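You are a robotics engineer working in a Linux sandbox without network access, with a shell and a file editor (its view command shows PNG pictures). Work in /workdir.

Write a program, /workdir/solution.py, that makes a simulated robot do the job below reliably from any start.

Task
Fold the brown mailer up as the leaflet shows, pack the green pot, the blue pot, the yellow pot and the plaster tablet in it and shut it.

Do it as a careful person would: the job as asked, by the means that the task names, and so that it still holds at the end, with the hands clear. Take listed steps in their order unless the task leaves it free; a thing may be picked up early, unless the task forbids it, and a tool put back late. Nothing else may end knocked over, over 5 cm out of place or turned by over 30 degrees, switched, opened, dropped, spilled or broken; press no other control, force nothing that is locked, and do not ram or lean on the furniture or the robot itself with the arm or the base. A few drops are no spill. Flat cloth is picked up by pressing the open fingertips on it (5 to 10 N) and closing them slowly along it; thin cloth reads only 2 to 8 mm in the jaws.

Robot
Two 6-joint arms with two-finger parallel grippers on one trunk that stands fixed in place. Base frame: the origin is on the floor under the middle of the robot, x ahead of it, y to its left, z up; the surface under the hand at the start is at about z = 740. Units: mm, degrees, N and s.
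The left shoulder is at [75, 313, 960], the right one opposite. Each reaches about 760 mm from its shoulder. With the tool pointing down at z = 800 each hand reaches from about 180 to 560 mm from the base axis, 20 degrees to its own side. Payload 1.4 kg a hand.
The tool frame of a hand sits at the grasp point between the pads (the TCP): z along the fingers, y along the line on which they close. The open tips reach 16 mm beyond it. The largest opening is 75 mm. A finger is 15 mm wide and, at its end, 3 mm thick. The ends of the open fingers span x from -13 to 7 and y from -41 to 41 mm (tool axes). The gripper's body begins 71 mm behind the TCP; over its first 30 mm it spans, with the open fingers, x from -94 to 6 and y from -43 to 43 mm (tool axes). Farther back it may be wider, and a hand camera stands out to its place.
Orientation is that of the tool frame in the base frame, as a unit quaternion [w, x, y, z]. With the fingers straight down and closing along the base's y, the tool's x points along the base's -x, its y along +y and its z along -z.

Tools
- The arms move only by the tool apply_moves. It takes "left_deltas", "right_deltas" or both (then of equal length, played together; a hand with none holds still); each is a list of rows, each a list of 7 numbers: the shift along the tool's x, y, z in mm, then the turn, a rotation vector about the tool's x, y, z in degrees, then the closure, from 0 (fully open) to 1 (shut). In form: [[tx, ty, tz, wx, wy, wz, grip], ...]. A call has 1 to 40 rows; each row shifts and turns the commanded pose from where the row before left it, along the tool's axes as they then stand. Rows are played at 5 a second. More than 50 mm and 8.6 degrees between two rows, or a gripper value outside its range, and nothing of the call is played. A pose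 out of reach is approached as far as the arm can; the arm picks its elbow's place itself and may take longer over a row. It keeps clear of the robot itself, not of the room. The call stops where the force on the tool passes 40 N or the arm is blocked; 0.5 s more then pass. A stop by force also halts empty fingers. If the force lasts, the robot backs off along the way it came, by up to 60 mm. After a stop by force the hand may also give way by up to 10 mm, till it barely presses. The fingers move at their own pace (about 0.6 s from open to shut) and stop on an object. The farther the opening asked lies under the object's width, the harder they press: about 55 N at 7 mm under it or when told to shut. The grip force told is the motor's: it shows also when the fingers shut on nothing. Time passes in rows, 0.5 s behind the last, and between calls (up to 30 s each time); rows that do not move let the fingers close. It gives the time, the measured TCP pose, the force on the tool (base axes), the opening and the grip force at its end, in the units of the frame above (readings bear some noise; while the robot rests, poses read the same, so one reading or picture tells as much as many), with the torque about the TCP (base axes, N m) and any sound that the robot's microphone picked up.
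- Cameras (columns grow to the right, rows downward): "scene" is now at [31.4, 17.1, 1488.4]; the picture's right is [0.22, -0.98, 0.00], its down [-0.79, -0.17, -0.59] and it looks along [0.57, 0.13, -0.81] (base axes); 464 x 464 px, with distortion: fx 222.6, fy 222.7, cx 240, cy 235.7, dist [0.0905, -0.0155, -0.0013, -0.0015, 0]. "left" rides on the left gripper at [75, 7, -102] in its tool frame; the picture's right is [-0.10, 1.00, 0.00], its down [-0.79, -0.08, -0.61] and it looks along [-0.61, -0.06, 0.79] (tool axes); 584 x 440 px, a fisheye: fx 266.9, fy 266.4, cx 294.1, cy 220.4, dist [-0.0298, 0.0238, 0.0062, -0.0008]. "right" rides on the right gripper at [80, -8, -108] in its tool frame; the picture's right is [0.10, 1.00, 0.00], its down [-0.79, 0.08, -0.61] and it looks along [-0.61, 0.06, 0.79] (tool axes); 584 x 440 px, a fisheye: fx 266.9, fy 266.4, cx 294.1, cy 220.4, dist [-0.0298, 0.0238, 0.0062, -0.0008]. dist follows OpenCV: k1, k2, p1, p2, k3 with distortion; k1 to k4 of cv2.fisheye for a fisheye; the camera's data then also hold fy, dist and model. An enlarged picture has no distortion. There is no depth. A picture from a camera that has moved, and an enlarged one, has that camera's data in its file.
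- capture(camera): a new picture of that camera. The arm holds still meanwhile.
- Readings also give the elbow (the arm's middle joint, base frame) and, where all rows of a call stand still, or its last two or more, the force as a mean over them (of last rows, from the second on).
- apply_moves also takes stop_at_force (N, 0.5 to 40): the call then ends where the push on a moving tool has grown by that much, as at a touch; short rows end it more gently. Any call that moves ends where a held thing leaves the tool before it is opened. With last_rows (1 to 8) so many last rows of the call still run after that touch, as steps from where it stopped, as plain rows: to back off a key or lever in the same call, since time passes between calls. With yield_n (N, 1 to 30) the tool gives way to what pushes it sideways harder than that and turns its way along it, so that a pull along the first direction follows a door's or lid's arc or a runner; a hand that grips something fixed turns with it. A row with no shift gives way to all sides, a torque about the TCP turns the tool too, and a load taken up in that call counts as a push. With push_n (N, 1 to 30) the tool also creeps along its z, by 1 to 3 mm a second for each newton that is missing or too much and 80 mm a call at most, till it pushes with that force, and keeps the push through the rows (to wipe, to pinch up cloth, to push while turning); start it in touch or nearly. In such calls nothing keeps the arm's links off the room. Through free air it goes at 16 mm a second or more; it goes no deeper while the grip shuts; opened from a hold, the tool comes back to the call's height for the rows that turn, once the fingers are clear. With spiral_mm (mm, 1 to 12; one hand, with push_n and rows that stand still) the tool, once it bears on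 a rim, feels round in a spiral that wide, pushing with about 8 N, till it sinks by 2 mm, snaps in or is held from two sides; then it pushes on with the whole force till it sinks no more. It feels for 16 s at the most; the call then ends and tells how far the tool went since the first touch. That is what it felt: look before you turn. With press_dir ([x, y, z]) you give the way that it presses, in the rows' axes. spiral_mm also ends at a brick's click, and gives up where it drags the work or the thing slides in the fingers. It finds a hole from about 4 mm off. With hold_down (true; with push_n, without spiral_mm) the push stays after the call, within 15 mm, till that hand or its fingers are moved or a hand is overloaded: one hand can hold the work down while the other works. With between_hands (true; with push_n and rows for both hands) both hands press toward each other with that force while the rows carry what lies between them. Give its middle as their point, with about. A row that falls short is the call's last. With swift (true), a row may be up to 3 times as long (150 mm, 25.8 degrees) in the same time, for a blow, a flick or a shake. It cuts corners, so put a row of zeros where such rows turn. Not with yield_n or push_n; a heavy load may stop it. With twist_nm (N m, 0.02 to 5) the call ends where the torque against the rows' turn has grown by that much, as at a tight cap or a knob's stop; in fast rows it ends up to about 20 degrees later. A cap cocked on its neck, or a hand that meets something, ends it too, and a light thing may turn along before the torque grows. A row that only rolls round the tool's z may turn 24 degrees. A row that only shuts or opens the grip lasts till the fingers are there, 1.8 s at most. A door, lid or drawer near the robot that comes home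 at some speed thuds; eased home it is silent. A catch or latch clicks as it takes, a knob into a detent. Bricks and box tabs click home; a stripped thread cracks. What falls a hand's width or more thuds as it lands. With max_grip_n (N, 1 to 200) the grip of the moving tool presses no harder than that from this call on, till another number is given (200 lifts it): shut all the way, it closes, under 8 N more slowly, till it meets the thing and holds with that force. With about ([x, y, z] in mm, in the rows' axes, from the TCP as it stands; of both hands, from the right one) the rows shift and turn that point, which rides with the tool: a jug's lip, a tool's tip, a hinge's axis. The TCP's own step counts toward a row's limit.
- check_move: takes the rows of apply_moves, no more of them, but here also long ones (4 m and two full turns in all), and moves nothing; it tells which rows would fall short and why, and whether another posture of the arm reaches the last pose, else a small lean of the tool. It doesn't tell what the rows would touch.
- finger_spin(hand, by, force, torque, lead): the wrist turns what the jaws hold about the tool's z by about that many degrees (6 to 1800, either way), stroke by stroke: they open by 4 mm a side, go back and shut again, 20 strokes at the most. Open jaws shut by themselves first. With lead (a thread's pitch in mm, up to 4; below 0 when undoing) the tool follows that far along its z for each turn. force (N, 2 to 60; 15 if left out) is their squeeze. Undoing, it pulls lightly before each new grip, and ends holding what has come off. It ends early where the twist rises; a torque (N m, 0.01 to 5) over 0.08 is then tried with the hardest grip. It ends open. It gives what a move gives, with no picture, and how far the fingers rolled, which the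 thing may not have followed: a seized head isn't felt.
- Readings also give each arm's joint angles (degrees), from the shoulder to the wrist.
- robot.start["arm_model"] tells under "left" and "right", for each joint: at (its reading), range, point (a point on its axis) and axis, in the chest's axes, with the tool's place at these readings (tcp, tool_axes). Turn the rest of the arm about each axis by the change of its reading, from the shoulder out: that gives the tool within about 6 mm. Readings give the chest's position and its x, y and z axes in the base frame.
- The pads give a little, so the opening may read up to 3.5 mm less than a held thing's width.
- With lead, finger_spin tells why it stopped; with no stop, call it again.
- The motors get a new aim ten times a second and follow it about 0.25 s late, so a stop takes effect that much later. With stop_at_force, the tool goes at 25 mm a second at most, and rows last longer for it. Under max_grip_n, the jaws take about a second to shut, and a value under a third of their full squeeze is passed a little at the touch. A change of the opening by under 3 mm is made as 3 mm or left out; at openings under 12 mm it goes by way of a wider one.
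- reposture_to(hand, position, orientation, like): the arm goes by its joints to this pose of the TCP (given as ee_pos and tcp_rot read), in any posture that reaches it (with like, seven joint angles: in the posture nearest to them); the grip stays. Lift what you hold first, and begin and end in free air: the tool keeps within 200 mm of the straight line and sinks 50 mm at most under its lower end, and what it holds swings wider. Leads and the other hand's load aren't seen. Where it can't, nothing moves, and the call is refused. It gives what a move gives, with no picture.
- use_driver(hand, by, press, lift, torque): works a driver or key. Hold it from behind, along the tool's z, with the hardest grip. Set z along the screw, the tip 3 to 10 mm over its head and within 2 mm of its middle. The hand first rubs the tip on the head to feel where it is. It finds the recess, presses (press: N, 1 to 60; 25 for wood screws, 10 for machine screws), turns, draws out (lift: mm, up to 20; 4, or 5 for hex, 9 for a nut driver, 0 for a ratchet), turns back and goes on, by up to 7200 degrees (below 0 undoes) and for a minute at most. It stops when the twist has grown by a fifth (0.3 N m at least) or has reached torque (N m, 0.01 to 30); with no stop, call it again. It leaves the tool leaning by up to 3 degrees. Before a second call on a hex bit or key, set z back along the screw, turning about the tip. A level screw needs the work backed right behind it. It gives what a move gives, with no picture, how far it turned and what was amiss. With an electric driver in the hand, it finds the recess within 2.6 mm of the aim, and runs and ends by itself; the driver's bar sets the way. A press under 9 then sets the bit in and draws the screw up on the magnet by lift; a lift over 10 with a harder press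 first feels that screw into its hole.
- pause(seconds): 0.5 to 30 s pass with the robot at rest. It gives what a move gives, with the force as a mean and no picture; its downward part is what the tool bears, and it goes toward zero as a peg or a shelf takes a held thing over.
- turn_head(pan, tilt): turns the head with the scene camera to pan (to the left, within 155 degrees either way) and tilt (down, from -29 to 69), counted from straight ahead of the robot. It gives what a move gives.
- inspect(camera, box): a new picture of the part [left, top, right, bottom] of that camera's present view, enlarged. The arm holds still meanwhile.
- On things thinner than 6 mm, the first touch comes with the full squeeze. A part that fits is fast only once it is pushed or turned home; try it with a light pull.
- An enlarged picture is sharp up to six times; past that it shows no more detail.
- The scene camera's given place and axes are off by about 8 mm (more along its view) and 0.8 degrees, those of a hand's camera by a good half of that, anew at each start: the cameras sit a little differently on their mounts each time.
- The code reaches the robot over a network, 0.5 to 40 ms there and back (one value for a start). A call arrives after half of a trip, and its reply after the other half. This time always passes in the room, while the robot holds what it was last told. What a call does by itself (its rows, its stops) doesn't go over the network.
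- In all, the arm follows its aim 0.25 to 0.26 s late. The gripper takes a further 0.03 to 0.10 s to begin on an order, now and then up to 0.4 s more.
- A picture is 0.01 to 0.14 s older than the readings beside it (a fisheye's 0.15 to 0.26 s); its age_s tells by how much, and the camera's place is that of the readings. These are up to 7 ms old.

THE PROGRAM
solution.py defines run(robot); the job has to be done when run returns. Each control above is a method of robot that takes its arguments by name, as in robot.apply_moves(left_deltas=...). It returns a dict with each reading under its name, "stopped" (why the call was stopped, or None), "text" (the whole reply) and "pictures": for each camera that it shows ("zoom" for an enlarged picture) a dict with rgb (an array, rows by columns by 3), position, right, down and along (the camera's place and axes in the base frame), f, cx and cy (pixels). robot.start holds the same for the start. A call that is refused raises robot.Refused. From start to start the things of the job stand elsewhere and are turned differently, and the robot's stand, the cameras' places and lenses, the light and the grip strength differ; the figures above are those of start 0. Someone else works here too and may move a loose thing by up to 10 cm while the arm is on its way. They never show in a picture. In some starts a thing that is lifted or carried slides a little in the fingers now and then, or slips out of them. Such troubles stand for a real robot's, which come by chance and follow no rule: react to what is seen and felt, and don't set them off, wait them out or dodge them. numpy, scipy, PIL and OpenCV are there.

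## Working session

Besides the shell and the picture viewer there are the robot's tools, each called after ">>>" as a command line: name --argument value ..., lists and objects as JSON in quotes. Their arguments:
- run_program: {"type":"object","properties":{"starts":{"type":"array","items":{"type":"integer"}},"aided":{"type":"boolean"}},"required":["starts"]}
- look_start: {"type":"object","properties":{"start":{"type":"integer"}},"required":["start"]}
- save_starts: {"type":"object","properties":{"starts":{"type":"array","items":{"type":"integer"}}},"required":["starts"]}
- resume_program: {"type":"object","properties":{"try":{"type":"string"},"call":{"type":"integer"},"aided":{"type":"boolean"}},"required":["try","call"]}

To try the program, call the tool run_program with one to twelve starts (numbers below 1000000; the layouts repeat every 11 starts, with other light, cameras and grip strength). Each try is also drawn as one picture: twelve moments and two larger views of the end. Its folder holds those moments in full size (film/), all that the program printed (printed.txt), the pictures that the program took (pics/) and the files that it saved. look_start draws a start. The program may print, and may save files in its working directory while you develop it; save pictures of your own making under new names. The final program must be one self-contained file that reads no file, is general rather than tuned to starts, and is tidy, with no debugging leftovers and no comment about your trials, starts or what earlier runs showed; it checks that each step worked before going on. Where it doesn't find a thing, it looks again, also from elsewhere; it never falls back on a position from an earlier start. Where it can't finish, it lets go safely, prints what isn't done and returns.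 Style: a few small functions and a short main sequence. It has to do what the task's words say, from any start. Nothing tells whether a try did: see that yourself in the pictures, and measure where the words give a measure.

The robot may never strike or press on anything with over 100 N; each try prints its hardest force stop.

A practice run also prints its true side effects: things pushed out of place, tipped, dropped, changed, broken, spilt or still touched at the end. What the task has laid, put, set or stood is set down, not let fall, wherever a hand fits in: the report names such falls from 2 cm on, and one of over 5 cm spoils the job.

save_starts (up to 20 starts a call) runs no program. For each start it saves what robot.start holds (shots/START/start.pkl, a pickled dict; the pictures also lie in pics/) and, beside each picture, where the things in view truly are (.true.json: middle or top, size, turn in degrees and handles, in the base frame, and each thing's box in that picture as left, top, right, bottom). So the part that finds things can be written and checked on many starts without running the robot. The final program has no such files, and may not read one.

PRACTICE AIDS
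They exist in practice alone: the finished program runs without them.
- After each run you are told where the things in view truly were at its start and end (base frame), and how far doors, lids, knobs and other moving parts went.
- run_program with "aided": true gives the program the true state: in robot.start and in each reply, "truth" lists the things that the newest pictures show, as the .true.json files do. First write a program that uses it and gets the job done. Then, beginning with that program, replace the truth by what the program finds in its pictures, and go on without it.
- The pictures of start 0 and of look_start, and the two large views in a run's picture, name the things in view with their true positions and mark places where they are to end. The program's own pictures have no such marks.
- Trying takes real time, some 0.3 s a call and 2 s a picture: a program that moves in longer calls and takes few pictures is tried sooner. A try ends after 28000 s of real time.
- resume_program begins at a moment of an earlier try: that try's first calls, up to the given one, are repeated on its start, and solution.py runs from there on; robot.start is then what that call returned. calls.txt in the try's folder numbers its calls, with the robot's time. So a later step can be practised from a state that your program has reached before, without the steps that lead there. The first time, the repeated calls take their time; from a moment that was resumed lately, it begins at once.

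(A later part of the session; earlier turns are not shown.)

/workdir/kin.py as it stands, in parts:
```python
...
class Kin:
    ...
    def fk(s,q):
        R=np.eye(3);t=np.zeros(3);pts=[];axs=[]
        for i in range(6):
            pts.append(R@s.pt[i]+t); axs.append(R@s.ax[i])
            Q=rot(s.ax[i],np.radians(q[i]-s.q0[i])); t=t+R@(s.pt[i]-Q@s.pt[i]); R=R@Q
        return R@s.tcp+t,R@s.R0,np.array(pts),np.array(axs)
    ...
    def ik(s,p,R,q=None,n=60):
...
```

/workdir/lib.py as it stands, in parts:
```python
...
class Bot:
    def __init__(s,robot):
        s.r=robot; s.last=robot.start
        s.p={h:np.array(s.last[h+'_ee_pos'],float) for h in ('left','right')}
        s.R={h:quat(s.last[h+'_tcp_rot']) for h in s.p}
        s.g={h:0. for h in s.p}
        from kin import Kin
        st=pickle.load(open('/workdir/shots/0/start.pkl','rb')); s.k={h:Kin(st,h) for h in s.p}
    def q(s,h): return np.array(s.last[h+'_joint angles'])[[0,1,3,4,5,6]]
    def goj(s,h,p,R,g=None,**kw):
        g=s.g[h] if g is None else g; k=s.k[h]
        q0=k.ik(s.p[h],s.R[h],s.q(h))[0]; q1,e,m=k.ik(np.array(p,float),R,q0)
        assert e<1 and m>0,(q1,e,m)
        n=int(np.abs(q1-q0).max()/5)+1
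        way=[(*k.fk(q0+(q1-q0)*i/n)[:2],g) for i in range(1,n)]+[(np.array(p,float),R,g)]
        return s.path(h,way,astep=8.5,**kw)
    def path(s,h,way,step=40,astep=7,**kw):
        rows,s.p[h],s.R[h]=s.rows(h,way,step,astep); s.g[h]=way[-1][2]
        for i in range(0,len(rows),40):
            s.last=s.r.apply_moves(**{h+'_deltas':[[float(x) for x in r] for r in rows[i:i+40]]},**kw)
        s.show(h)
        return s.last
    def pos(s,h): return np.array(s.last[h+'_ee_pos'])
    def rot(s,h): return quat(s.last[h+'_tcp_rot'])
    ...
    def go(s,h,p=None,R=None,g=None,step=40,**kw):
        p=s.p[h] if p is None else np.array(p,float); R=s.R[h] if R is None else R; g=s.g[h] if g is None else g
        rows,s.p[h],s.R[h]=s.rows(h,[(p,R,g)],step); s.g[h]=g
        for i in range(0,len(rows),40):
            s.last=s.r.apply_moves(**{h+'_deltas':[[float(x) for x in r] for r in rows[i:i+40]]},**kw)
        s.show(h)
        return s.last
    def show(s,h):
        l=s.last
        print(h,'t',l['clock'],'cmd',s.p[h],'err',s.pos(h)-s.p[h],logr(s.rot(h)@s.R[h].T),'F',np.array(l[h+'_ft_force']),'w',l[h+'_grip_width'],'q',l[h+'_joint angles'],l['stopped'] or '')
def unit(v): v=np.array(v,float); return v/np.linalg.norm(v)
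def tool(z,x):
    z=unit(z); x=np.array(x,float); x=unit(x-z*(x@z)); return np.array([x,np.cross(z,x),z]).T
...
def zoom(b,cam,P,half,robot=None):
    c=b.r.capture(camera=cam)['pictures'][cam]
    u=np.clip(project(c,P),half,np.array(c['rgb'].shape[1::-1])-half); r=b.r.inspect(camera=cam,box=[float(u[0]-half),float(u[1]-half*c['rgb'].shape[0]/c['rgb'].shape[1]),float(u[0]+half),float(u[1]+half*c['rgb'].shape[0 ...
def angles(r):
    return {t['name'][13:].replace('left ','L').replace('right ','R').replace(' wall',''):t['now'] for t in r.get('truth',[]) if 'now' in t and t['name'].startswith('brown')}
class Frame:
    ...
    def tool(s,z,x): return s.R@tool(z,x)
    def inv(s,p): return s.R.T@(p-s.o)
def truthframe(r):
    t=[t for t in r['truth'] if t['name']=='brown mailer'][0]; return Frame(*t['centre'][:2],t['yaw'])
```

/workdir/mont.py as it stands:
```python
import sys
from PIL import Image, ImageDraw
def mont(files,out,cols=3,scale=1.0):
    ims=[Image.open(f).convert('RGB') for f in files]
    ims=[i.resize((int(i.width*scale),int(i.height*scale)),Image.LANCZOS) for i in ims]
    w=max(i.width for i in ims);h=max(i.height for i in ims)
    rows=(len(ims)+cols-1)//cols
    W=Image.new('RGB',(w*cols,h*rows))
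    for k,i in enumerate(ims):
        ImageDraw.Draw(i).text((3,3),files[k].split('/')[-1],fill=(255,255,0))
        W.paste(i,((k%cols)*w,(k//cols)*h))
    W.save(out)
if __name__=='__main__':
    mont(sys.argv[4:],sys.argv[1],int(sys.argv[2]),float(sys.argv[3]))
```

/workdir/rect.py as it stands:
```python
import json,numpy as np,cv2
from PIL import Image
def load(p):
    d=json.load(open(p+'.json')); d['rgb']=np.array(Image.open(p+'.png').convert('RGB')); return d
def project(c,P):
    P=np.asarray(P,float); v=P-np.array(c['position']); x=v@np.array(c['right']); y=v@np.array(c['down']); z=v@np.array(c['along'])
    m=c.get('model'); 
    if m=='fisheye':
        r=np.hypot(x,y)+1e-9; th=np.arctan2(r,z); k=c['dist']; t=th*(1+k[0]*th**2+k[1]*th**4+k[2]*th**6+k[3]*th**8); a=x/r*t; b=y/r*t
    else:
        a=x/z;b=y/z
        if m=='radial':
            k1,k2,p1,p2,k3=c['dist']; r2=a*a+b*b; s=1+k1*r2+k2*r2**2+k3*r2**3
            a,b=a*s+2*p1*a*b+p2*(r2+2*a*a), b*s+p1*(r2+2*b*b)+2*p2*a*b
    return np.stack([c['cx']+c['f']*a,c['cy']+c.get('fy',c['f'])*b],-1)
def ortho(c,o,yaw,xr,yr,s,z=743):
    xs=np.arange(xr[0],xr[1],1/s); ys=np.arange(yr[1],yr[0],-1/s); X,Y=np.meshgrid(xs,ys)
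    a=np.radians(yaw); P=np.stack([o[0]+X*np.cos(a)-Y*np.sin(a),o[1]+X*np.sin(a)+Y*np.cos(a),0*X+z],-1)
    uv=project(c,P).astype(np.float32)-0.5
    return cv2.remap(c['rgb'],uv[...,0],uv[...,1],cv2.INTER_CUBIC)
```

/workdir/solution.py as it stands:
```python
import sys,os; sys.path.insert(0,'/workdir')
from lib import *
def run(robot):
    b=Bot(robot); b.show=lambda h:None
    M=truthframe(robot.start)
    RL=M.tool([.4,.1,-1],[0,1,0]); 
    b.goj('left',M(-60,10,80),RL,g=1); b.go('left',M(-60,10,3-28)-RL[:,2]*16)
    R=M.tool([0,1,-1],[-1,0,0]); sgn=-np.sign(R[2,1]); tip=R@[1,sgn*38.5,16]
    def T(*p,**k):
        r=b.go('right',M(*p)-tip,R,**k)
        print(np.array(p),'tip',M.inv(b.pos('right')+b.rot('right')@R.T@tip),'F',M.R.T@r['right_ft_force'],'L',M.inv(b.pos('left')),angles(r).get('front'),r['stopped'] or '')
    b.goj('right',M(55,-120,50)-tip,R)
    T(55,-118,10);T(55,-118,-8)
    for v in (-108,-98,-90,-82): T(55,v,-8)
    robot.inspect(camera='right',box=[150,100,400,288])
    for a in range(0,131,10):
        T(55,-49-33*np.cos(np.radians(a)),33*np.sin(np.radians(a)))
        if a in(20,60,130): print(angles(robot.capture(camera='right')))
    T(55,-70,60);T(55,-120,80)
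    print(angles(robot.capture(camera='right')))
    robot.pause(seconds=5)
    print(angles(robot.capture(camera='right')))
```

>>> run_program --starts '[0]' --aided true

```text
start 0: the program crashed; ended at 0 s after 0 calls; force stops 0; side effects: none; picture: runs/007_start0/film.png
truly, at the start (base frame, mm): brown mailer middle [416.0, 61.0, 741.0], turned -94.0 degrees; green pot middle [593.0, 257.0, 754.0], turned 108.0 degrees; brown mailer inside top [420.0, 60.0, 743.0], turned -94.0 degrees; blue pot middle [528.0, 335.0, 754.0], turned 101.0 degrees; yellow pot middle [586.0, -125.0, 754.0], turned 15.0 degrees; plaster tablet middle [559.0, -211.0, 750.0], turned -95.0 degrees; tall blue weir middle [500.0, -400.0, 784.0], turned -90.0 degrees; middle yellow weir middle [500.0, -440.0, 779.0], turned -90.0 degrees; trap lid middle [388.0, -595.0, 753.0], turned -90.0 degrees; low green weir middle [500.0, -360.0, 774.0], turned -90.0 degrees; trap tank middle [570.0, -609.0, 792.0], turned -90.0 degrees; brown mailer left inner wall middle [428.0, 246.0, 741.0], turned to 0.0 degrees (shut 90.0, open 0.0); brown mailer right inner wall middle [404.0, -125.0, 741.0], turned to 0.0 degrees (shut 90.0, open 0.0); brown mailer left wall top middle [426.0, 218.0, 741.0], turned to 0.0 degrees (shut 90.0, open 0.0); plate middle [680.0, 690.0, 831.0], turned 90.0 degrees; brown mailer left front ear middle [351.0, 186.0, 741.0], turned to -0.0 degrees (shut 90.0, open 0.0)
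truly, at the end (base frame, mm): brown mailer middle [416.0, 61.0, 741.0], turned -94.0 degrees; green pot middle [593.0, 257.0, 754.0], turned 108.0 degrees; brown mailer inside top [420.0, 60.0, 743.0], turned -94.0 degrees; blue pot middle [528.0, 335.0, 754.0], turned 101.0 degrees; yellow pot middle [586.0, -125.0, 754.0], turned 15.0 degrees; plaster tablet middle [559.0, -211.0, 750.0], turned -95.0 degrees; tall blue weir middle [500.0, -400.0, 784.0], turned -90.0 degrees; middle yellow weir middle [500.0, -440.0, 779.0], turned -90.0 degrees; trap lid middle [388.0, -595.0, 753.0], turned -90.0 degrees; low green weir middle [500.0, -360.0, 774.0], turned -90.0 degrees; trap tank middle [570.0, -609.0, 792.0], turned -90.0 degrees; brown mailer left inner wall middle [428.0, 246.0, 741.0], turned to 0.0 degrees (shut 90.0, open 0.0); brown mailer right inner wall middle [404.0, -125.0, 741.0], turned to 0.0 degrees (shut 90.0, open 0.0); brown mailer left wall top middle [426.0, 218.0, 741.0], turned to 0.0 degrees (shut 90.0, open 0.0); plate middle [680.0, 690.0, 831.0], turned 90.0 degrees; brown mailer left front ear middle [351.0, 186.0, 741.0], turned to -0.0 degrees (shut 90.0, open 0.0)
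truly, parts that move: brown mailer left inner wall turns from 90 (shut) to 0 (open) degrees: 0 at the start, 0 to 0 on the way, 0 at the end; brown mailer right inner wall turns from 90 (shut) to 0 (open) degrees: 0 at the start, 0 to 0 on the way, 0 at the end; brown mailer left wall top turns from 90 (shut) to 0 (open) degrees: 0 at the start, 0 to 0 on the way, 0 at the end; brown mailer left front ear turns from 90 (shut) to 0 (open) degrees: -0 at the start, -0 to -0 on the way, -0 at the end
Traceback (most recent call last):
  File "solution.py", line 7, in run
    b.goj('left',M(-60,10,80),RL,g=1); b.go('left',M(-60,10,3-28)-RL[:,2]*16)
    ~~~~~^^^^^^^^^^^^^^^^^^^^^^^^^^^^
  File "/workdir/lib.py", line 20, in goj
    assert e<1 and m>0,(q1,e,m)
           ^^^^^^^^^^^
AssertionError: (array([  20.2,   23.6,  119.4,   25.3,   70.8, -160.8]), np.float64(0.00026967698964292116), np.float64(-42.8110448206138))
```

```bash
cd /workdir; cat > dry.py <<'EOF'
"""Kinematic dry run of solution.py: joint margins, table clearance and hand-hand clearance."""
import sys,json,pickle,runpy,numpy as np
from scipy.spatial.distance import cdist
from scipy.spatial.transform import Rotation as Ro
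from kin import Kin
def finger_pts(w):
    P=[]
    for z,x0,t in [(16,-4,2),(8,-9,4),(0,-15,6),(-10,-24,9),(-20,-36,13),(-30,-50,18),(-40,-70,23),(-48,-92,25),(-58,-94,25),(-70,-94,25)]:
        for x in np.linspace(x0,6,int((6-x0)/12)+2):
            for s in(-1,1):
                for y in(w/2,w/2+t): P.append([x,s*y,z])
    return np.array(P)
def box(x,y,z,st=14):
    g=[np.linspace(a,b,int((b-a)/st)+2) for a,b in(x,y,z)]; P=np.stack(np.meshgrid(*g),-1).reshape(-1,3)
    return P[np.any([(P[:,i]==g[i][0])|(P[:,i]==g[i][-1]) for i in range(3)],0)]
BODY=np.vstack([box((-94,6),(-43,43),(-90,-62)),box((-82,-8),(-36,36),(-150,-90)),box((58,104),(-24,24),(-135,-95)),box((0,60),(-8,8),(-140,-125))])
def hand(p,R,w): return np.vstack([finger_pts(w),BODY])@R.T+p
class Refused(Exception): pass
class Fake:
    Refused=Refused
    def __init__(s,n,start=None):
        st=pickle.load(open(f'/workdir/shots/{n}/start.pkl','rb')); s.k={h:Kin(st,h) for h in('left','right')}
        s.start=start or st; s.start.setdefault('truth',json.load(open(f'/workdir/shots/{n}/pics/000_scene.true.json'))['things'])
        s.q={h:np.array(s.start[h+'_joint angles'])[[0,1,3,4,5,6]] for h in s.k}
        s.p={h:s.k[h].fk(s.q[h])[0] for h in s.k}; s.R={h:s.k[h].fk(s.q[h])[1] for h in s.k}; s.w={h:75. for h in s.k}; s.n=0; s.t=0
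    def reply(s,**k):
        r=dict(s.start); r['clock']=round(s.t,1)
        for h in s.k:
            q=Ro.from_matrix(s.R[h]).as_quat(); r[h+'_ee_pos']=s.p[h].tolist(); r[h+'_tcp_rot']=[q[3],*q[:3]]; r[h+'_joint angles']=np.insert(s.q[h],2,0).round(1).tolist(); r[h+'_grip_width']=s.w[h]
        r['pictures']=dict(r['pictures'],zoom=r['pictures']['scene']); return r
    def cloud(s,h):
        pts=s.k[h].fk(s.q[h])[2]
        A=np.vstack([np.linspace(pts[i],pts[i+1],8) for i in(1,2,3,4)]); H=hand(s.p[h],s.R[h],s.w[h])
        return np.vstack([H,A]),np.r_[np.zeros(len(H)),np.full(len(A),42.)]
    def apply_moves(s,left_deltas=None,right_deltas=None,**k):
        s.n+=1; D={h:d for h,d in(('left',left_deltas),('right',right_deltas)) if d}; n=len(list(D.values())[0]); assert n<=40; s.t+=.2*n+.5
        bad={}
        for i in range(n):
            for h,d in D.items():
                r=np.array(d[i]); assert np.linalg.norm(r[:3])<=50 and np.linalg.norm(r[3:6])<=8.6,r
                s.p[h]=s.p[h]+s.R[h]@r[:3]; s.R[h]=s.R[h]@Ro.from_rotvec(np.radians(r[3:6])).as_matrix(); s.w[h]=75*(1-r[6])
                s.q[h],e,m=s.k[h].ik(s.p[h],s.R[h],s.q[h])
                if e>1 or m<3: bad[h+' joints']=(s.q[h].round().tolist(),round(e))
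                P=s.cloud(h)[0]; tipz=(s.p[h][2]+(s.R[h]@np.array([[0,0],[s.w[h]/2,-s.w[h]/2],[16,16]]))[2]).min()
                body=P[:-32][((P[:-32]-s.p[h])@s.R[h][:,2])<-25][:,2].min()+max(0,740-tipz)
                if body<748: bad[h+' body z']=round(body-740)
            (A,a),(B,b)=s.cloud('left'),s.cloud('right'); d=(cdist(A,B)-a[:,None]-b).min()
            if d<20: bad['gap']=min(bad.get('gap',99),round(d))
        if bad: print('!! call',s.n,bad)
        return s.reply()
    def __getattr__(s,name):
        def f(**k): s.n+=1; return s.reply()
        return f
if __name__=='__main__':
    import io,contextlib
    f=Fake(int(sys.argv[1])); out=io.StringIO()
    try:
        with contextlib.redirect_stdout(out): runpy.run_path(sys.argv[2] if len(sys.argv)>2 else 'solution.py')['run'](f)
    finally:
        print('\n'.join(l for l in out.getvalue().split('\n') if l.startswith('!!'))); print('calls',f.n,'time',round(f.t))
EOF
sed -i "s/RL=M.tool(\[.4,.1,-1\],\[0,1,0\]); /RL=M.tool([.5,-.1,-1],[-1,-.3,0])/; s/\[0,1,-1\],\[-1,0,0\]/[0,1,-1],[1,0,0]/; s/M(-60,10/M(-75,20/g; s/(55,/(75,/g" solution.py; python3 dry.py 0 2>&1 | tail -30
```

```text
calls 32 time 26
```

>>> run_program --starts '[0]' --aided true

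```text
start 0: the program ran to its end; ended at 33 s after 32 calls; force stops 0; side effects: post box is still touched; picture: runs/008_start0/film.png
truly, at the start (base frame, mm): brown mailer middle [416.0, 61.0, 741.0], turned -94.0 degrees; green pot middle [593.0, 257.0, 754.0], turned 108.0 degrees; brown mailer inside top [420.0, 60.0, 743.0], turned -94.0 degrees; blue pot middle [528.0, 335.0, 754.0], turned 101.0 degrees; yellow pot middle [586.0, -125.0, 754.0], turned 15.0 degrees; plaster tablet middle [559.0, -211.0, 750.0], turned -95.0 degrees; tall blue weir middle [500.0, -400.0, 784.0], turned -90.0 degrees; middle yellow weir middle [500.0, -440.0, 779.0], turned -90.0 degrees; trap lid middle [388.0, -595.0, 753.0], turned -90.0 degrees; low green weir middle [500.0, -360.0, 774.0], turned -90.0 degrees; trap tank middle [570.0, -609.0, 792.0], turned -90.0 degrees; brown mailer left inner wall middle [428.0, 246.0, 741.0], turned to 0.0 degrees (shut 90.0, open 0.0); brown mailer right inner wall middle [404.0, -125.0, 741.0], turned to 0.0 degrees (shut 90.0, open 0.0); brown mailer left wall top middle [426.0, 218.0, 741.0], turned to 0.0 degrees (shut 90.0, open 0.0); plate middle [680.0, 690.0, 831.0], turned 90.0 degrees; brown mailer left front ear middle [351.0, 186.0, 741.0], turned to -0.0 degrees (shut 90.0, open 0.0)
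truly, at the end (base frame, mm): brown mailer middle [427.0, 58.0, 741.0], turned -89.0 degrees; green pot middle [593.0, 257.0, 754.0], turned 108.0 degrees; brown mailer inside top [431.0, 58.0, 743.0], turned -89.0 degrees; blue pot middle [528.0, 335.0, 754.0], turned 101.0 degrees; yellow pot middle [586.0, -125.0, 754.0], turned 15.0 degrees; plaster tablet middle [559.0, -211.0, 750.0], turned -95.0 degrees; brown mailer left outer wall middle [424.0, 187.0, 742.0], turned to 0.1 degrees (shut 90.0, open 0.0); brown mailer left back ear middle [497.0, 181.0, 742.0], turned to 0.1 degrees (shut 90.0, open 0.0); brown mailer left wall top middle [423.0, 216.0, 742.0], turned to -0.0 degrees (shut 90.0, open 0.0); brown mailer back wall middle [502.0, 60.0, 741.0], turned to 0.0 degrees (shut 90.0, open 0.0); brown mailer left front ear middle [351.0, 177.0, 742.0], turned to 0.1 degrees (shut 90.0, open 0.0); brown mailer left inner wall middle [423.0, 244.0, 742.0], turned to -0.0 degrees (shut 90.0, open 0.0); brown mailer right front ear middle [357.0, -65.0, 742.0], turned to 0.0 degrees (shut 90.0, open 0.0); brown mailer left lid wing middle [572.0, 172.0, 742.0], turned to 0.0 degrees (shut 90.0, open 0.0); brown mailer front wall middle [353.0, 56.0, 742.0], turned to 0.0 degrees (shut 90.0, open 0.0); brown mailer lid middle [574.0, 61.0, 742.0], turned to -0.0 degrees (shut 90.0, open 0.0)
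truly, parts that move: brown mailer left inner wall turns from 90 (shut) to 0 (open) degrees: 0 at the start, 0 to 0 on the way, -0 at the end; brown mailer right inner wall turns from 90 (shut) to 0 (open) degrees: 0 at the start, 0 to 0 on the way, 0 at the end; brown mailer left wall top turns from 90 (shut) to 0 (open) degrees: 0 at the start, 0 to 0 on the way, -0 at the end; brown mailer left front ear turns from 90 (shut) to 0 (open) degrees: -0 at the start, -0 to 0.1 on the way, 0.1 at the end; brown mailer left outer wall turns from 90 (shut) to 0 (open) degrees: -0 at the start, -0 to 0.1 on the way, 0.1 at the end; brown mailer left back ear turns from 90 (shut) to 0 (open) degrees: 0 at the start, 0 to 0.1 on the way, 0.1 at the end; brown mailer back wall turns from 90 (shut) to 0 (open) degrees: -0 at the start, -0 to 0.1 on the way, 0 at the end; brown mailer front wall turns from 90 (shut) to 0 (open) degrees: 0 at the start, 0 to 0 on the way, 0 at the end
  5.4] F [ 3.7 -8.2  8.8] L [-77.9  24.1  18.1] 0.0 
[ 75 -90  -8] tip [ 70.5 -97.    6. ] F [ 3.2 -7.2  9.3] L [-77.6  25.6  18.2] -0.0 
[ 75 -82  -8] tip [ 73.3 -89.8   6.5] F [ 3.  -8.2  8.6] L [-77.7  26.7  18.1] -0.0 
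[ 75. -82.   0.] tip [ 73.3 -89.6   7. ] F [ 2.  -6.   4.2] L [-77.7  26.8  18.1] -0.0 
[ 75.  -81.5   5.7] tip [ 73.9 -88.9   7.4] F [ 3.7 -5.9  1.6] L [-77.6  27.   18.2] -0.0 
[ 75.  -80.   11.3] tip [ 75.3 -86.4   8.7] F [ 0.8 -2.6  0.1] L [-77.4  27.2  18.2] -0.0 
{'Louter': 0.1, 'Lback ear': 0.1, 'Rfront ear': 0.0, 'front': -0.0, 'Lwall top': -0.0, 'back': 0.0, 'Lfront ear': 0.1, 'Router': 0.0, 'Linner': -0.0, 'Rwall top': 0.0}
[ 75.  -77.6  16.5] tip [ 77.6 -81.6  10.9] F [ 3.5 -0.9 -1.4] L [-77.3  27.3  18.2] -0.0 
[ 75.  -74.3  21.2] tip [ 78.9 -78.2  13.5] F [-1.7 -0.6 -2.6] L [-77.3  27.3  18.2] -0.0 
[ 75.  -70.2  25.3] tip [ 78.8 -73.3  18.7] F [ 4.3 -2.5 -0.8] L [-77.2  27.3  18.2] -0.0 
[ 75.  -65.5  28.6] tip [ 79.6 -68.5  21.1] F [ 0.4 -1.  -2.1] L [-77.2  27.3  18.2] -0.0 
{'Louter': 0.1, 'Lback ear': 0.1, 'Rfront ear': 0.0, 'Lwall top': -0.0, 'front': -0.0, 'back': 0.0, 'Router': 0.0, 'Lfront ear': 0.1, 'Linner': -0.0, 'Rwall top': 0.0}
[ 75.  -60.3  31. ] tip [ 79.8 -63.1  24.3] F [ 0.3 -1.  -3. ] L [-77.2  27.3  18.2] -0.0 
[ 75.  -54.7  32.5] tip [ 79.7 -58.1  25.9] F [-0.5 -0.8 -2.8] L [-77.2  27.3  18.2] -0.0 
[ 75. -49.  33.] tip [ 79.9 -52.1  27.6] F [ 0.  -0.4 -2.1] L [-77.2  27.3  18.2] -0.0 
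[ 75.  -43.3  32.5] tip [ 79.4 -46.1  30.2] F [ 1.6 -2.1  0.2] L [-77.2  27.3  18.2] -0.0 
[ 75.  -37.7  31. ] tip [ 78.2 -40.1  32.6] F [ 2.7 -1.5  1.3] L [-77.2  27.3  18.2] -0.0 
[ 75.  -32.5  28.6] tip [ 77.5 -34.5  32. ] F [ 3.4 -2.8  0.7] L [-77.2  27.3  18.2] -0.0 
[ 75.  -27.8  25.3] tip [ 77.1 -29.9  28.5] F [ 4.1 -3.5  1.3] L [-77.2  27.3  18.2] -0.0 
{'Louter': 0.1, 'Lback ear': 0.1, 'Lwall top': -0.0, 'Router': 0.0, 'Rfront ear': 0.0, 'back': 0.0, 'Rwall top': 0.0, 'Lfront ear': 0.1, 'front': -0.0, 'Linner': -0.0}
[ 75 -70  60] tip [ 72.2 -67.7  57.1] F [-5.9  2.8 -2.5] L [-77.2  27.3  18.2] -0.0 
[  75 -120   80] tip [  73.  -118.6   77. ] F [-4.6  2.1 -0.9] L [-77.2  27.3  18.2] 0.0 
{'Louter': 0.1, 'Lback ear': 0.1, 'Lwall top': -0.0, 'back': 0.0, 'Lfront ear': 0.1, 'Linner': -0.0, 'Rfront ear': 0.0, 'Llid wing': 0.0, 'front': 0.0, 'lid': -0.0}
{'Louter': 0.1, 'Lback ear': 0.1, 'Lwall top': -0.0, 'back': 0.0, 'Lfront ear': 0.1, 'Linner': -0.0, 'Rfront ear': 0.0, 'Llid wing': 0.0, 'front': 0.0, 'lid': -0.0}
```

```bash
cd /workdir; head -7 runs/008_start0/printed.txt | cut -c1-110; ls runs/008_start0/pics | grep png; python3 mont.py m.png 2 1 $(ls runs/008_start0/pics/*.png | sed -n 4,5p)
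```

```text
[  75 -118   10] tip [  69.6 -118.8   15.6] F [ 3.4 -0.7  4. ] L [-78.   24.   18.2] 0.0 
[  75 -118   -8] tip [  69.5 -118.4    5.4] F [ 0.3 -1.7  7.4] L [-78.   24.1  18.2] 0.0 
[  75 -108   -8] tip [  68.3 -111.3    5.6] F [ 1.5 -4.4  6.3] L [-78.   24.1  18.2] 0.0 
[ 75 -98  -8] tip [  68.3 -108.3    5.4] F [ 3.7 -8.2  8.8] L [-77.9  24.1  18.1] 0.0 
[ 75 -90  -8] tip [ 70.5 -97.    6. ] F [ 3.2 -7.2  9.3] L [-77.6  25.6  18.2] -0.0 
[ 75 -82  -8] tip [ 73.3 -89.8   6.5] F [ 3.  -8.2  8.6] L [-77.7  26.7  18.1] -0.0 
[ 75. -82.   0.] tip [ 73.3 -89.6   7. ] F [ 2.  -6.   4.2] L [-77.7  26.8  18.1] -0.0 
000_left.png
000_right.png
000_scene.png
012_zoom.png
017_right.png
022_right.png
031_right.png
035_right.png
038_right.png
```

View /workdir/m.png

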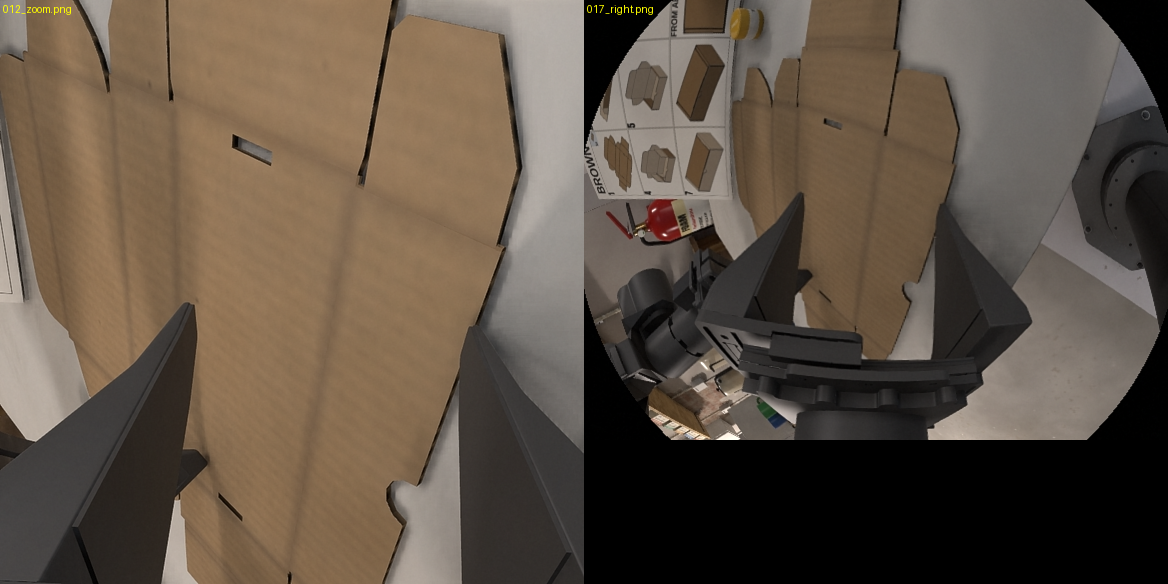

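```bash
cd /workdir; cat > solution.py <<'EOF'
import sys,os; sys.path.insert(0,'/workdir')
from lib import *
def run(robot):
    b=Bot(robot); b.show=lambda h:None
    M=truthframe(robot.start)
    RL=M.tool([.6,-.1,-1],[-1,-.3,0])
    b.goj('left',M(20,60,80),RL,g=1); b.go('left',M(20,60,3-45)-RL[:,2]*16)
    for tilt,pen in ((45,25),(20,25),(58,25)):
        R=M.tool([0,np.sin(np.radians(tilt)),-np.cos(np.radians(tilt))],[1,0,0]); sgn=-np.sign(R[2,1]); tip=R@[1,sgn*20,16]
        def T(*p,**k):
            r=b.go('right',M(*p)-tip,R,**k); t=M.inv(b.pos('right')+b.rot('right')@R.T@tip)
            print(np.array(p),'tip',t,'F',M.R.T@r['right_ft_force'],'M',M.inv(truthframe(r).o)[:2],angles(r).get('front'),r['stopped'] or '')
            return t
        b.goj('right',M(25,-120,50)-tip,R,g=.5)
        M=truthframe(robot.capture(camera='right'))
        z0=T(25,-112,-12)[2]; print('tilt',tilt)
        T(25,-100,z0-8);T(25,-100+pen,z0-7)
        robot.inspect(camera='right',box=[220,120,420,270])
        for a in range(0,131,10):
            T(25,-49-(51-pen)*np.cos(np.radians(a)),z0+51*np.sin(np.radians(a))-pen*.5*np.sin(np.radians(a)))
            if a==40 and angles(b.last)['front']<5: break
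        T(25,-70,60);T(25,-120,80)
        if angles(b.last)['front']>5: break
    print(angles(robot.pause(seconds=5)))
    robot.capture(camera='right')
EOF
python3 - <<'EOF'
s=open('/workdir/dry.py').read()
s=s.replace("s.start.setdefault('truth',json.load(open(f'/workdir/shots/{n}/pics/000_scene.true.json'))['things'])","s.start.setdefault('truth',json.load(open(f'/workdir/shots/{n}/pics/000_scene.true.json'))['things']+[dict(name='brown mailer '+x,now=0) for x in ('front wall','back wall','lid')])")
open('/workdir/dry.py','w').write(s)
EOF
python3 dry.py 0 2>&1 | tail -8
```

```text
!! call 16 {'gap': 18}
!! call 25 {'gap': 17}
!! call 26 {'gap': 13}
!! call 27 {'gap': -16}
!! call 28 {'gap': -6}
!! call 29 {'gap': 8}
calls 43 time 38
```

```bash
cd /workdir; sed -i "s/M(20,60,/M(20,100,/g; s/(20,25),/(28,25),/; s/\[.6,-.1,-1\]/[.7,-.2,-1]/" solution.py;  python3 dry.py 0 2>&1 | tail -8
```

```text
                                          ~~~~~~~~~~~~~~~~~~~~~~~~~~~~~~~~~~~~~~~~~~~~~~~~~~~~~~~~~~~~~~~~~~~~~~~~^^^
  File "solution.py", line 7, in run
    b.goj('left',M(20,100,80),RL,g=1); b.go('left',M(20,100,3-45)-RL[:,2]*16)
    ~~~~~^^^^^^^^^^^^^^^^^^^^^^^^^^^^
  File "/workdir/lib.py", line 20, in goj
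    assert e<1 and m>0,(q1,e,m)
           ^^^^^^^^^^^
AssertionError: (array([ 22.6,  71.7,  31.1,  74. ,  54. , -47.8]), np.float64(12.954596640456556), np.float64(14.033799605870456))
```

>>> run_program --starts '[0]' --aided true

```text
start 0: the program crashed; ended at 0 s after 0 calls; force stops 0; side effects: none; picture: runs/009_start0/film.png
truly, at the start (base frame, mm): brown mailer middle [416.0, 61.0, 741.0], turned -94.0 degrees; green pot middle [593.0, 257.0, 754.0], turned 108.0 degrees; brown mailer inside top [420.0, 60.0, 743.0], turned -94.0 degrees; blue pot middle [528.0, 335.0, 754.0], turned 101.0 degrees; yellow pot middle [586.0, -125.0, 754.0], turned 15.0 degrees; plaster tablet middle [559.0, -211.0, 750.0], turned -95.0 degrees; tall blue weir middle [500.0, -400.0, 784.0], turned -90.0 degrees; middle yellow weir middle [500.0, -440.0, 779.0], turned -90.0 degrees; trap lid middle [388.0, -595.0, 753.0], turned -90.0 degrees; low green weir middle [500.0, -360.0, 774.0], turned -90.0 degrees; trap tank middle [570.0, -609.0, 792.0], turned -90.0 degrees; brown mailer left inner wall middle [428.0, 246.0, 741.0], turned to 0.0 degrees (shut 90.0, open 0.0); brown mailer right inner wall middle [404.0, -125.0, 741.0], turned to 0.0 degrees (shut 90.0, open 0.0); brown mailer left wall top middle [426.0, 218.0, 741.0], turned to 0.0 degrees (shut 90.0, open 0.0); plate middle [680.0, 690.0, 831.0], turned 90.0 degrees; brown mailer left front ear middle [351.0, 186.0, 741.0], turned to -0.0 degrees (shut 90.0, open 0.0)
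truly, at the end (base frame, mm): brown mailer middle [416.0, 61.0, 741.0], turned -94.0 degrees; green pot middle [593.0, 257.0, 754.0], turned 108.0 degrees; brown mailer inside top [420.0, 60.0, 743.0], turned -94.0 degrees; blue pot middle [528.0, 335.0, 754.0], turned 101.0 degrees; yellow pot middle [586.0, -125.0, 754.0], turned 15.0 degrees; plaster tablet middle [559.0, -211.0, 750.0], turned -95.0 degrees; tall blue weir middle [500.0, -400.0, 784.0], turned -90.0 degrees; middle yellow weir middle [500.0, -440.0, 779.0], turned -90.0 degrees; trap lid middle [388.0, -595.0, 753.0], turned -90.0 degrees; low green weir middle [500.0, -360.0, 774.0], turned -90.0 degrees; trap tank middle [570.0, -609.0, 792.0], turned -90.0 degrees; brown mailer left inner wall middle [428.0, 246.0, 741.0], turned to 0.0 degrees (shut 90.0, open 0.0); brown mailer right inner wall middle [404.0, -125.0, 741.0], turned to 0.0 degrees (shut 90.0, open 0.0); brown mailer left wall top middle [426.0, 218.0, 741.0], turned to 0.0 degrees (shut 90.0, open 0.0); plate middle [680.0, 690.0, 831.0], turned 90.0 degrees; brown mailer left front ear middle [351.0, 186.0, 741.0], turned to -0.0 degrees (shut 90.0, open 0.0)
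truly, parts that move: brown mailer left inner wall turns from 90 (shut) to 0 (open) degrees: 0 at the start, 0 to 0 on the way, 0 at the end; brown mailer right inner wall turns from 90 (shut) to 0 (open) degrees: 0 at the start, 0 to 0 on the way, 0 at the end; brown mailer left wall top turns from 90 (shut) to 0 (open) degrees: 0 at the start, 0 to 0 on the way, 0 at the end; brown mailer left front ear turns from 90 (shut) to 0 (open) degrees: -0 at the start, -0 to -0 on the way, -0 at the end
Traceback (most recent call last):
  File "solution.py", line 7, in run
    b.goj('left',M(20,100,80),RL,g=1); b.go('left',M(20,100,3-45)-RL[:,2]*16)
    ~~~~~^^^^^^^^^^^^^^^^^^^^^^^^^^^^
  File "/workdir/lib.py", line 20, in goj
    assert e<1 and m>0,(q1,e,m)
           ^^^^^^^^^^^
AssertionError: (array([ 22.6,  71.7,  31.1,  74. ,  54. , -47.8]), np.float64(12.954596640456556), np.float64(14.033799605870456))
```

```bash
cd /workdir; sed -i "s/\[.7,-.2,-1\]/[.9,0.1,-1]/" solution.py;  python3 dry.py 0 2>&1 | tail -8
```

```text
!! call 27 {'gap': 17}
calls 43 time 37
```

>>> run_program --starts '[0]' --aided true

```text
start 0: the program ran to its end; ended at 44 s after 43 calls; force stops 0; side effects: post box lid is still touched; picture: runs/010_start0/film.png
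truly, at the start (base frame, mm): brown mailer middle [416.0, 61.0, 741.0], turned -94.0 degrees; green pot middle [593.0, 257.0, 754.0], turned 108.0 degrees; brown mailer inside top [420.0, 60.0, 743.0], turned -94.0 degrees; blue pot middle [528.0, 335.0, 754.0], turned 101.0 degrees; yellow pot middle [586.0, -125.0, 754.0], turned 15.0 degrees; plaster tablet middle [559.0, -211.0, 750.0], turned -95.0 degrees; tall blue weir middle [500.0, -400.0, 784.0], turned -90.0 degrees; middle yellow weir middle [500.0, -440.0, 779.0], turned -90.0 degrees; trap lid middle [388.0, -595.0, 753.0], turned -90.0 degrees; low green weir middle [500.0, -360.0, 774.0], turned -90.0 degrees; trap tank middle [570.0, -609.0, 792.0], turned -90.0 degrees; brown mailer left inner wall middle [428.0, 246.0, 741.0], turned to 0.0 degrees (shut 90.0, open 0.0); brown mailer right inner wall middle [404.0, -125.0, 741.0], turned to 0.0 degrees (shut 90.0, open 0.0); brown mailer left wall top middle [426.0, 218.0, 741.0], turned to 0.0 degrees (shut 90.0, open 0.0); plate middle [680.0, 690.0, 831.0], turned 90.0 degrees; brown mailer left front ear middle [351.0, 186.0, 741.0], turned to -0.0 degrees (shut 90.0, open 0.0)
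truly, at the end (base frame, mm): brown mailer middle [442.0, 57.0, 742.0], turned -94.0 degrees; green pot middle [593.0, 257.0, 754.0], turned 108.0 degrees; brown mailer inside top [446.0, 56.0, 743.0], turned -94.0 degrees; blue pot middle [528.0, 335.0, 754.0], turned 101.0 degrees; yellow pot middle [586.0, -125.0, 754.0], turned 15.0 degrees; plaster tablet middle [559.0, -211.0, 750.0], turned -95.0 degrees; brown mailer back wall middle [517.0, 51.0, 742.0], turned to -0.1 degrees (shut 90.0, open 0.0); brown mailer lid middle [589.0, 46.0, 741.0], turned to 0.1 degrees (shut 90.0, open 0.0); brown mailer front wall middle [368.0, 62.0, 742.0], turned to 0.0 degrees (shut 90.0, open 0.0); brown mailer right lid wing middle [582.0, -64.0, 742.0], turned to 0.3 degrees (shut 90.0, open 0.0); brown mailer right back ear middle [506.0, -69.0, 742.0], turned to 0.5 degrees (shut 90.0, open 0.0); brown mailer tuck flap middle [658.0, 40.0, 742.0], turned to 0.1 degrees (shut 90.0, open 0.0); brown mailer right front ear middle [360.0, -59.0, 742.0], turned to 1.1 degrees (shut 90.0, open 0.0); brown mailer left lid wing middle [598.0, 156.0, 742.0], turned to 0.2 degrees (shut 90.0, open 0.0); brown mailer left back ear middle [524.0, 172.0, 742.0], turned to 0.4 degrees (shut 90.0, open 0.0); brown mailer right outer wall middle [433.0, -72.0, 742.0], turned to 0.0 degrees (shut 90.0, open 0.0)
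truly, parts that move: brown mailer left inner wall turns from 90 (shut) to 0 (open) degrees: 0 at the start, 0 to 0 on the way, 0 at the end; brown mailer right inner wall turns from 90 (shut) to 0 (open) degrees: 0 at the start, 0 to 0 on the way, 0 at the end; brown mailer left wall top turns from 90 (shut) to 0 (open) degrees: 0 at the start, 0 to 0 on the way, 0 at the end; brown mailer left front ear turns from 90 (shut) to 0 (open) degrees: -0 at the start, -0 to 0.8 on the way, 0.8 at the end; brown mailer back wall turns from 90 (shut) to 0 (open) degrees: -0 at the start, -0.1 to -0 on the way, -0.1 at the end; brown mailer lid turns from 90 (shut) to 0 (open) degrees: -0 at the start, -0 to 0.1 on the way, 0.1 at the end; brown mailer right lid wing turns from 90 (shut) to 0 (open) degrees: 0 at the start, 0 to 0.3 on the way, 0.3 at the end; brown mailer right back ear turns from 90 (shut) to 0 (open) degrees: 0 at the start, 0 to 0.5 on the way, 0.5 at the end
 -1.6] tip [  20.6 -104.4    7.8] F [ 0.9 -3.6  3.2] M [0.9 2.1] -0.1 
[ 25.  -75.   -0.6] tip [ 23.2 -81.   10.1] F [ 5.7 -2.   3.6] M [ 0.1 13. ] -0.2 
[ 25.  -75.    6.4] tip [ 25.4 -76.   10.3] F [-2.3 -0.8 -1.3] M [ 0.1 13. ] -0.1 
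[ 25.  -74.6  13.1] tip [ 26.3 -76.3  10.5] F [ 0.4 -0.1 -1.7] M [ 0.1 13. ] -0.1 
[ 25.  -73.4  19.6] tip [ 29.8 -76.8  11. ] F [ 1.7  0.2 -2.7] M [ 0.1 13. ] -0.1 
[ 25.  -71.5  25.7] tip [ 29.6 -74.6  17.6] F [-3.5  0.2 -4. ] M [ 0.1 13. ] -0.1 
[ 25.  -68.9  31.2] tip [ 29.4 -71.2  24.3] F [ 0.7 -0.9 -2.8] M [ 0.1 13. ] -0.1 
[ 25 -70  60] tip [ 28.7 -71.5  53.7] F [ 2.4 -0.1 -3. ] M [ 0.1 13. ] -0.1 
[  25 -120   80] tip [  22.2 -118.9   75.5] F [-5.8  1.2 -2.1] M [ 0.1 13. ] -0.1 
[  25 -112  -12] tip [  26.1 -117.1    4.9] F [ 5.9 -5.9  8.1] M [0. 0.] -0.1 
tilt 28
[  25.  -100.    -3.1] tip [  26.9 -101.1    7.8] F [10.2 -3.6  5.7] M [0. 0.] -0.1 
[ 25.  -75.   -2.1] tip [ 24.  -81.7   8. ] F [ 6.8 -5.2  3.8] M [0. 0.] 0.0 
[ 25.  -75.    4.9] tip [ 25.3 -78.5   8.8] F [ 3.7 -3.2  1.6] M [0. 0.] 0.0 
[ 25.  -74.6  11.6] tip [ 26.2 -77.2   9.3] F [ 1.1 -1.2 -1.2] M [0. 0.] 0.0 
[ 25.  -73.4  18. ] tip [ 28.  -77.1  11.2] F [ 2.2 -2.  -1.4] M [0. 0.] 0.0 
[ 25.  -71.5  24.1] tip [ 29.2 -76.2  13.9] F [ 0.2 -0.6 -2.2] M [0. 0.] 0.0 
[ 25.  -68.9  29.6] tip [ 29.5 -72.7  20.2] F [ 0.   0.  -2.7] M [0. 0.] 0.0 
[ 25 -70  60] tip [ 27.8 -71.8  52.6] F [ 4.8 -2.5 -1.8] M [0. 0.] 0.0 
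[  25 -120   80] tip [ 23.  -94.4  67.1] F [-6.7  2.7 -1.6] M [0. 0.] 0.0 
[  25 -112  -12] tip [ 18.6 -86.4   8.9] F [ 2.2 -3.6  7.8] M [-0.1  2. ] 0.0 
tilt 58
[  25.  -100.     0.9] tip [ 19.  -78.9   9.5] F [ 2.2 -4.9  4. ] M [-0.1  2. ] 0.0 
[ 25.  -75.    1.9] tip [ 17.7 -55.9  10.1] F [ 2.  -4.3  4.6] M [-1.6  7.9] 0.0 
[ 25.  -75.    8.9] tip [ 18.7 -52.8  10.3] F [ 1.7 -3.3  2.1] M [-1.6  7.9] 0.0 
[ 25.  -74.6  15.6] tip [ 18.6 -52.6  10.8] F [-2.3 -1.  -1.8] M [-1.6  7.9] 0.0 
[ 25.  -73.4  22.1] tip [ 21.1 -51.2  11.6] F [-2.2 -0.5 -3.4] M [-1.6  7.9] 0.0 
[ 25.  -71.5  28.2] tip [ 24.7 -49.1  14.5] F [-0.9 -0.8 -1.3] M [-1.6  7.9] 0.0 
[ 25.  -68.9  33.7] tip [ 25.  -47.6  19.3] F [-3.4  0.1 -3.5] M [-1.6  7.9] 0.0 
[ 25 -70  60] tip [ 22.8 -46.3  49. ] F [-4.5  0.6 -3.7] M [-1.6  7.9] 0.0 
[  25 -120   80] tip [ 22.1 -95.2  66.2] F [-3.3  1.2 -3. ] M [-1.6  7.9] 0.0 
{'back': -0.1, 'lid': 0.1, 'front': 0.0, 'Rlid wing': 0.3, 'Rback ear': 0.5, 'tuck flap': 0.1, 'Rfront ear': 1.1, 'Llid wing': 0.2, 'Lback ear': 0.4, 'Router': 0.0}
```

```bash
cd /workdir; head -4 runs/010_start0/printed.txt | cut -c1-110; python3 mont.py m.png 3 .9 runs/010_start0/pics/*zoom.png
```

```text
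[  25 -112  -12] tip [  17.3 -115.4    6.4] F [-0.6 -3.9  7.8] M [0. 0.] 0.0 
tilt 45
[  25.  -100.    -1.6] tip [  20.6 -104.4    7.8] F [ 0.9 -3.6  3.2] M [0.9 2.1] -0.1 
[ 25.  -75.   -0.6] tip [ 23.2 -81.   10.1] F [ 5.7 -2.   3.6] M [ 0.1 13. ] -0.2 
```

View /workdir/m.png

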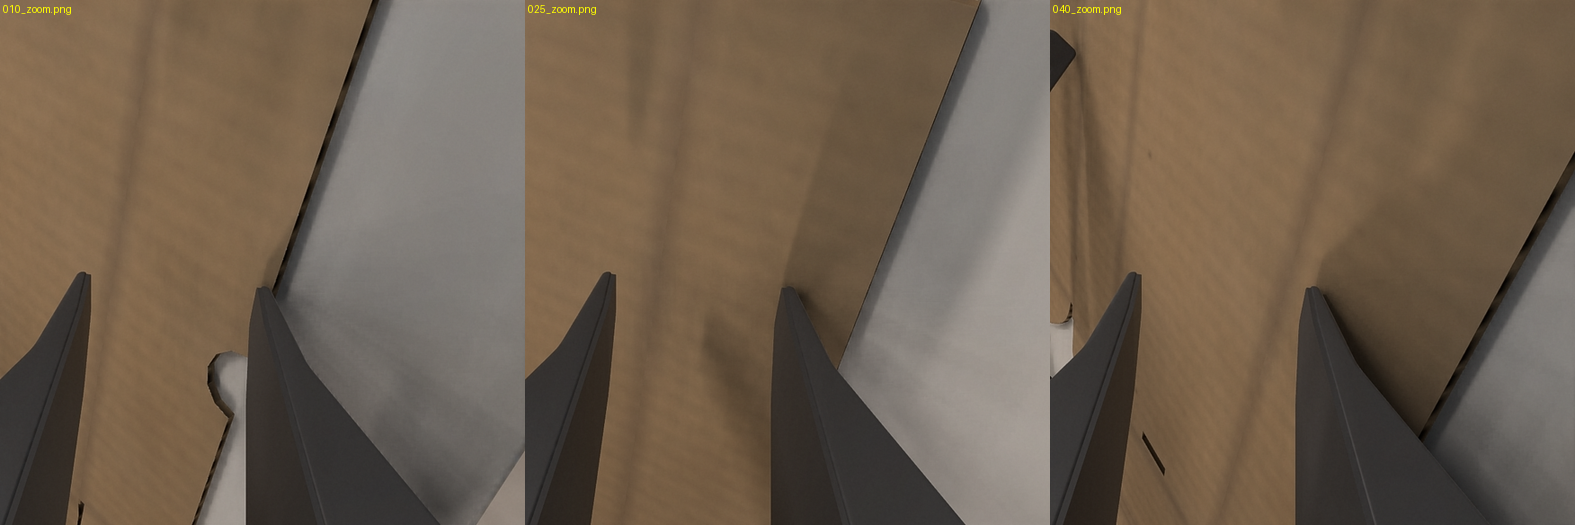

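```bash
cd /workdir; cat > solution.py <<'EOF'
import sys,os; sys.path.insert(0,'/workdir')
from lib import *
def run(robot):
    b=Bot(robot); b.show=lambda h:None
    M=truthframe(robot.start)
    RL=M.tool([.25,0.1,-1],[-1,0,0])
    b.goj('left',M(-20,75,80),RL,g=1); r=b.go('left',M(-20,75,3-55)-RL[:,2]*16); print('hold',r['left_ft_force'],M.inv(b.pos('left')))
    for tilt,pen in ((12,25),(5,25),(20,25)):
        R=M.tool([0,np.sin(np.radians(tilt)),-np.cos(np.radians(tilt))],[1,0,0]); sgn=-np.sign(R[2,1]); tip=R@[1,sgn*37.5,16]
        def T(*p,**k):
            r=b.go('right',M(*p)-tip,R,**k); t=M.inv(b.pos('right')+b.rot('right')@R.T@tip)
            print(np.array(p),'tip',t,'F',M.R.T@r['right_ft_force'],'M',M.inv(truthframe(r).o)[:2],angles(r).get('front'),r['stopped'] or '')
            return t
        b.goj('right',M(25,-120,50)-tip,R,g=0)
        M=truthframe(robot.capture(camera='right'))
        z0=T(25,-114,-12)[2]; print('tilt',tilt)
        T(25,-100,z0-12);T(25,-100+pen*.6,z0-12);T(25,-100+pen,z0-12)
        robot.inspect(camera='right',box=[300,150,440,255])
        for a in range(0,131,10):
            T(25,-49-(51-pen)*np.cos(np.radians(a)),z0+51*np.sin(np.radians(a))-pen*.5*np.sin(np.radians(a)))
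            if a==40 and angles(b.last)['front']<5: break
        T(25,-70,60);T(25,-120,80)
        if angles(b.last)['front']>5: break
    print(angles(robot.pause(seconds=5)))
    robot.capture(camera='right')
EOF
python3 dry.py 0 2>&1 | tail -8
```

```text
!! call 38 {'gap': 3}
!! call 39 {'gap': -1}
!! call 40 {'gap': -6}
!! call 41 {'gap': -11}
!! call 42 {'gap': -16}
!! call 43 {'gap': -40}
!! call 44 {'gap': -31}
calls 46 time 37
```

```bash
cd /workdir; cat > solution.py <<'EOF'
import sys,os; sys.path.insert(0,'/workdir')
from lib import *
def run(robot):
    b=Bot(robot); b.show=lambda h:None
    M=truthframe(robot.start)
    RL=M.tool([0,0,-1],[0,-1,0])
    b.goj('left',M(-60,-25,80),RL,g=1); r=b.go('left',M(-60,-25,3-55)-RL[:,2]*16); print('hold',r['left_ft_force'],M.inv(b.pos('left')))
    for tilt,pen in ((12,30),(5,30),(22,30)):
        R=M.tool([-np.sin(np.radians(tilt)),0,-np.cos(np.radians(tilt))],[0,-1,0]); sgn=-np.sign(R[2,1]); tip=R@[1,sgn*37.5,16]
        def T(*p,**k):
            r=b.go('right',M(*p)-tip,R,**k); t=M.inv(b.pos('right')+b.rot('right')@R.T@tip); a=angles(r)
            print(np.array(p),'tip',t,'F',M.R.T@r['right_ft_force'],'M',M.inv(truthframe(r).o)[:2],[a.get(k) for k in('Router','Rwall top','Rinner')],r['stopped'] or '')
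            return t
        b.goj('right',M(225,-25,50)-tip,R,g=0)
        M=truthframe(robot.capture(camera='right'))
        z0=T(224,-25,-12)[2]; print('tilt',tilt)
        T(210,-25,z0-12);T(210-pen*.6,-25,z0-12);T(210-pen,-25,z0-12)
        robot.inspect(camera='right',box=[160,150,300,255])
        for a in range(0,111,10):
            T(103+(107-pen)*np.cos(np.radians(a)),-25,z0+(107-pen*.5)*np.sin(np.radians(a)))
            if a==30 and sum(angles(b.last).values())<8: break
        robot.capture(camera='right')
        T(150,-25,130);T(220,-25,130)
        if sum(angles(b.last).values())>8: break
    print(angles(robot.pause(seconds=5)))
    robot.capture(camera='right')
EOF
python3 dry.py 0 2>&1 | tail -8
```

```text
calls 46 time 33
```

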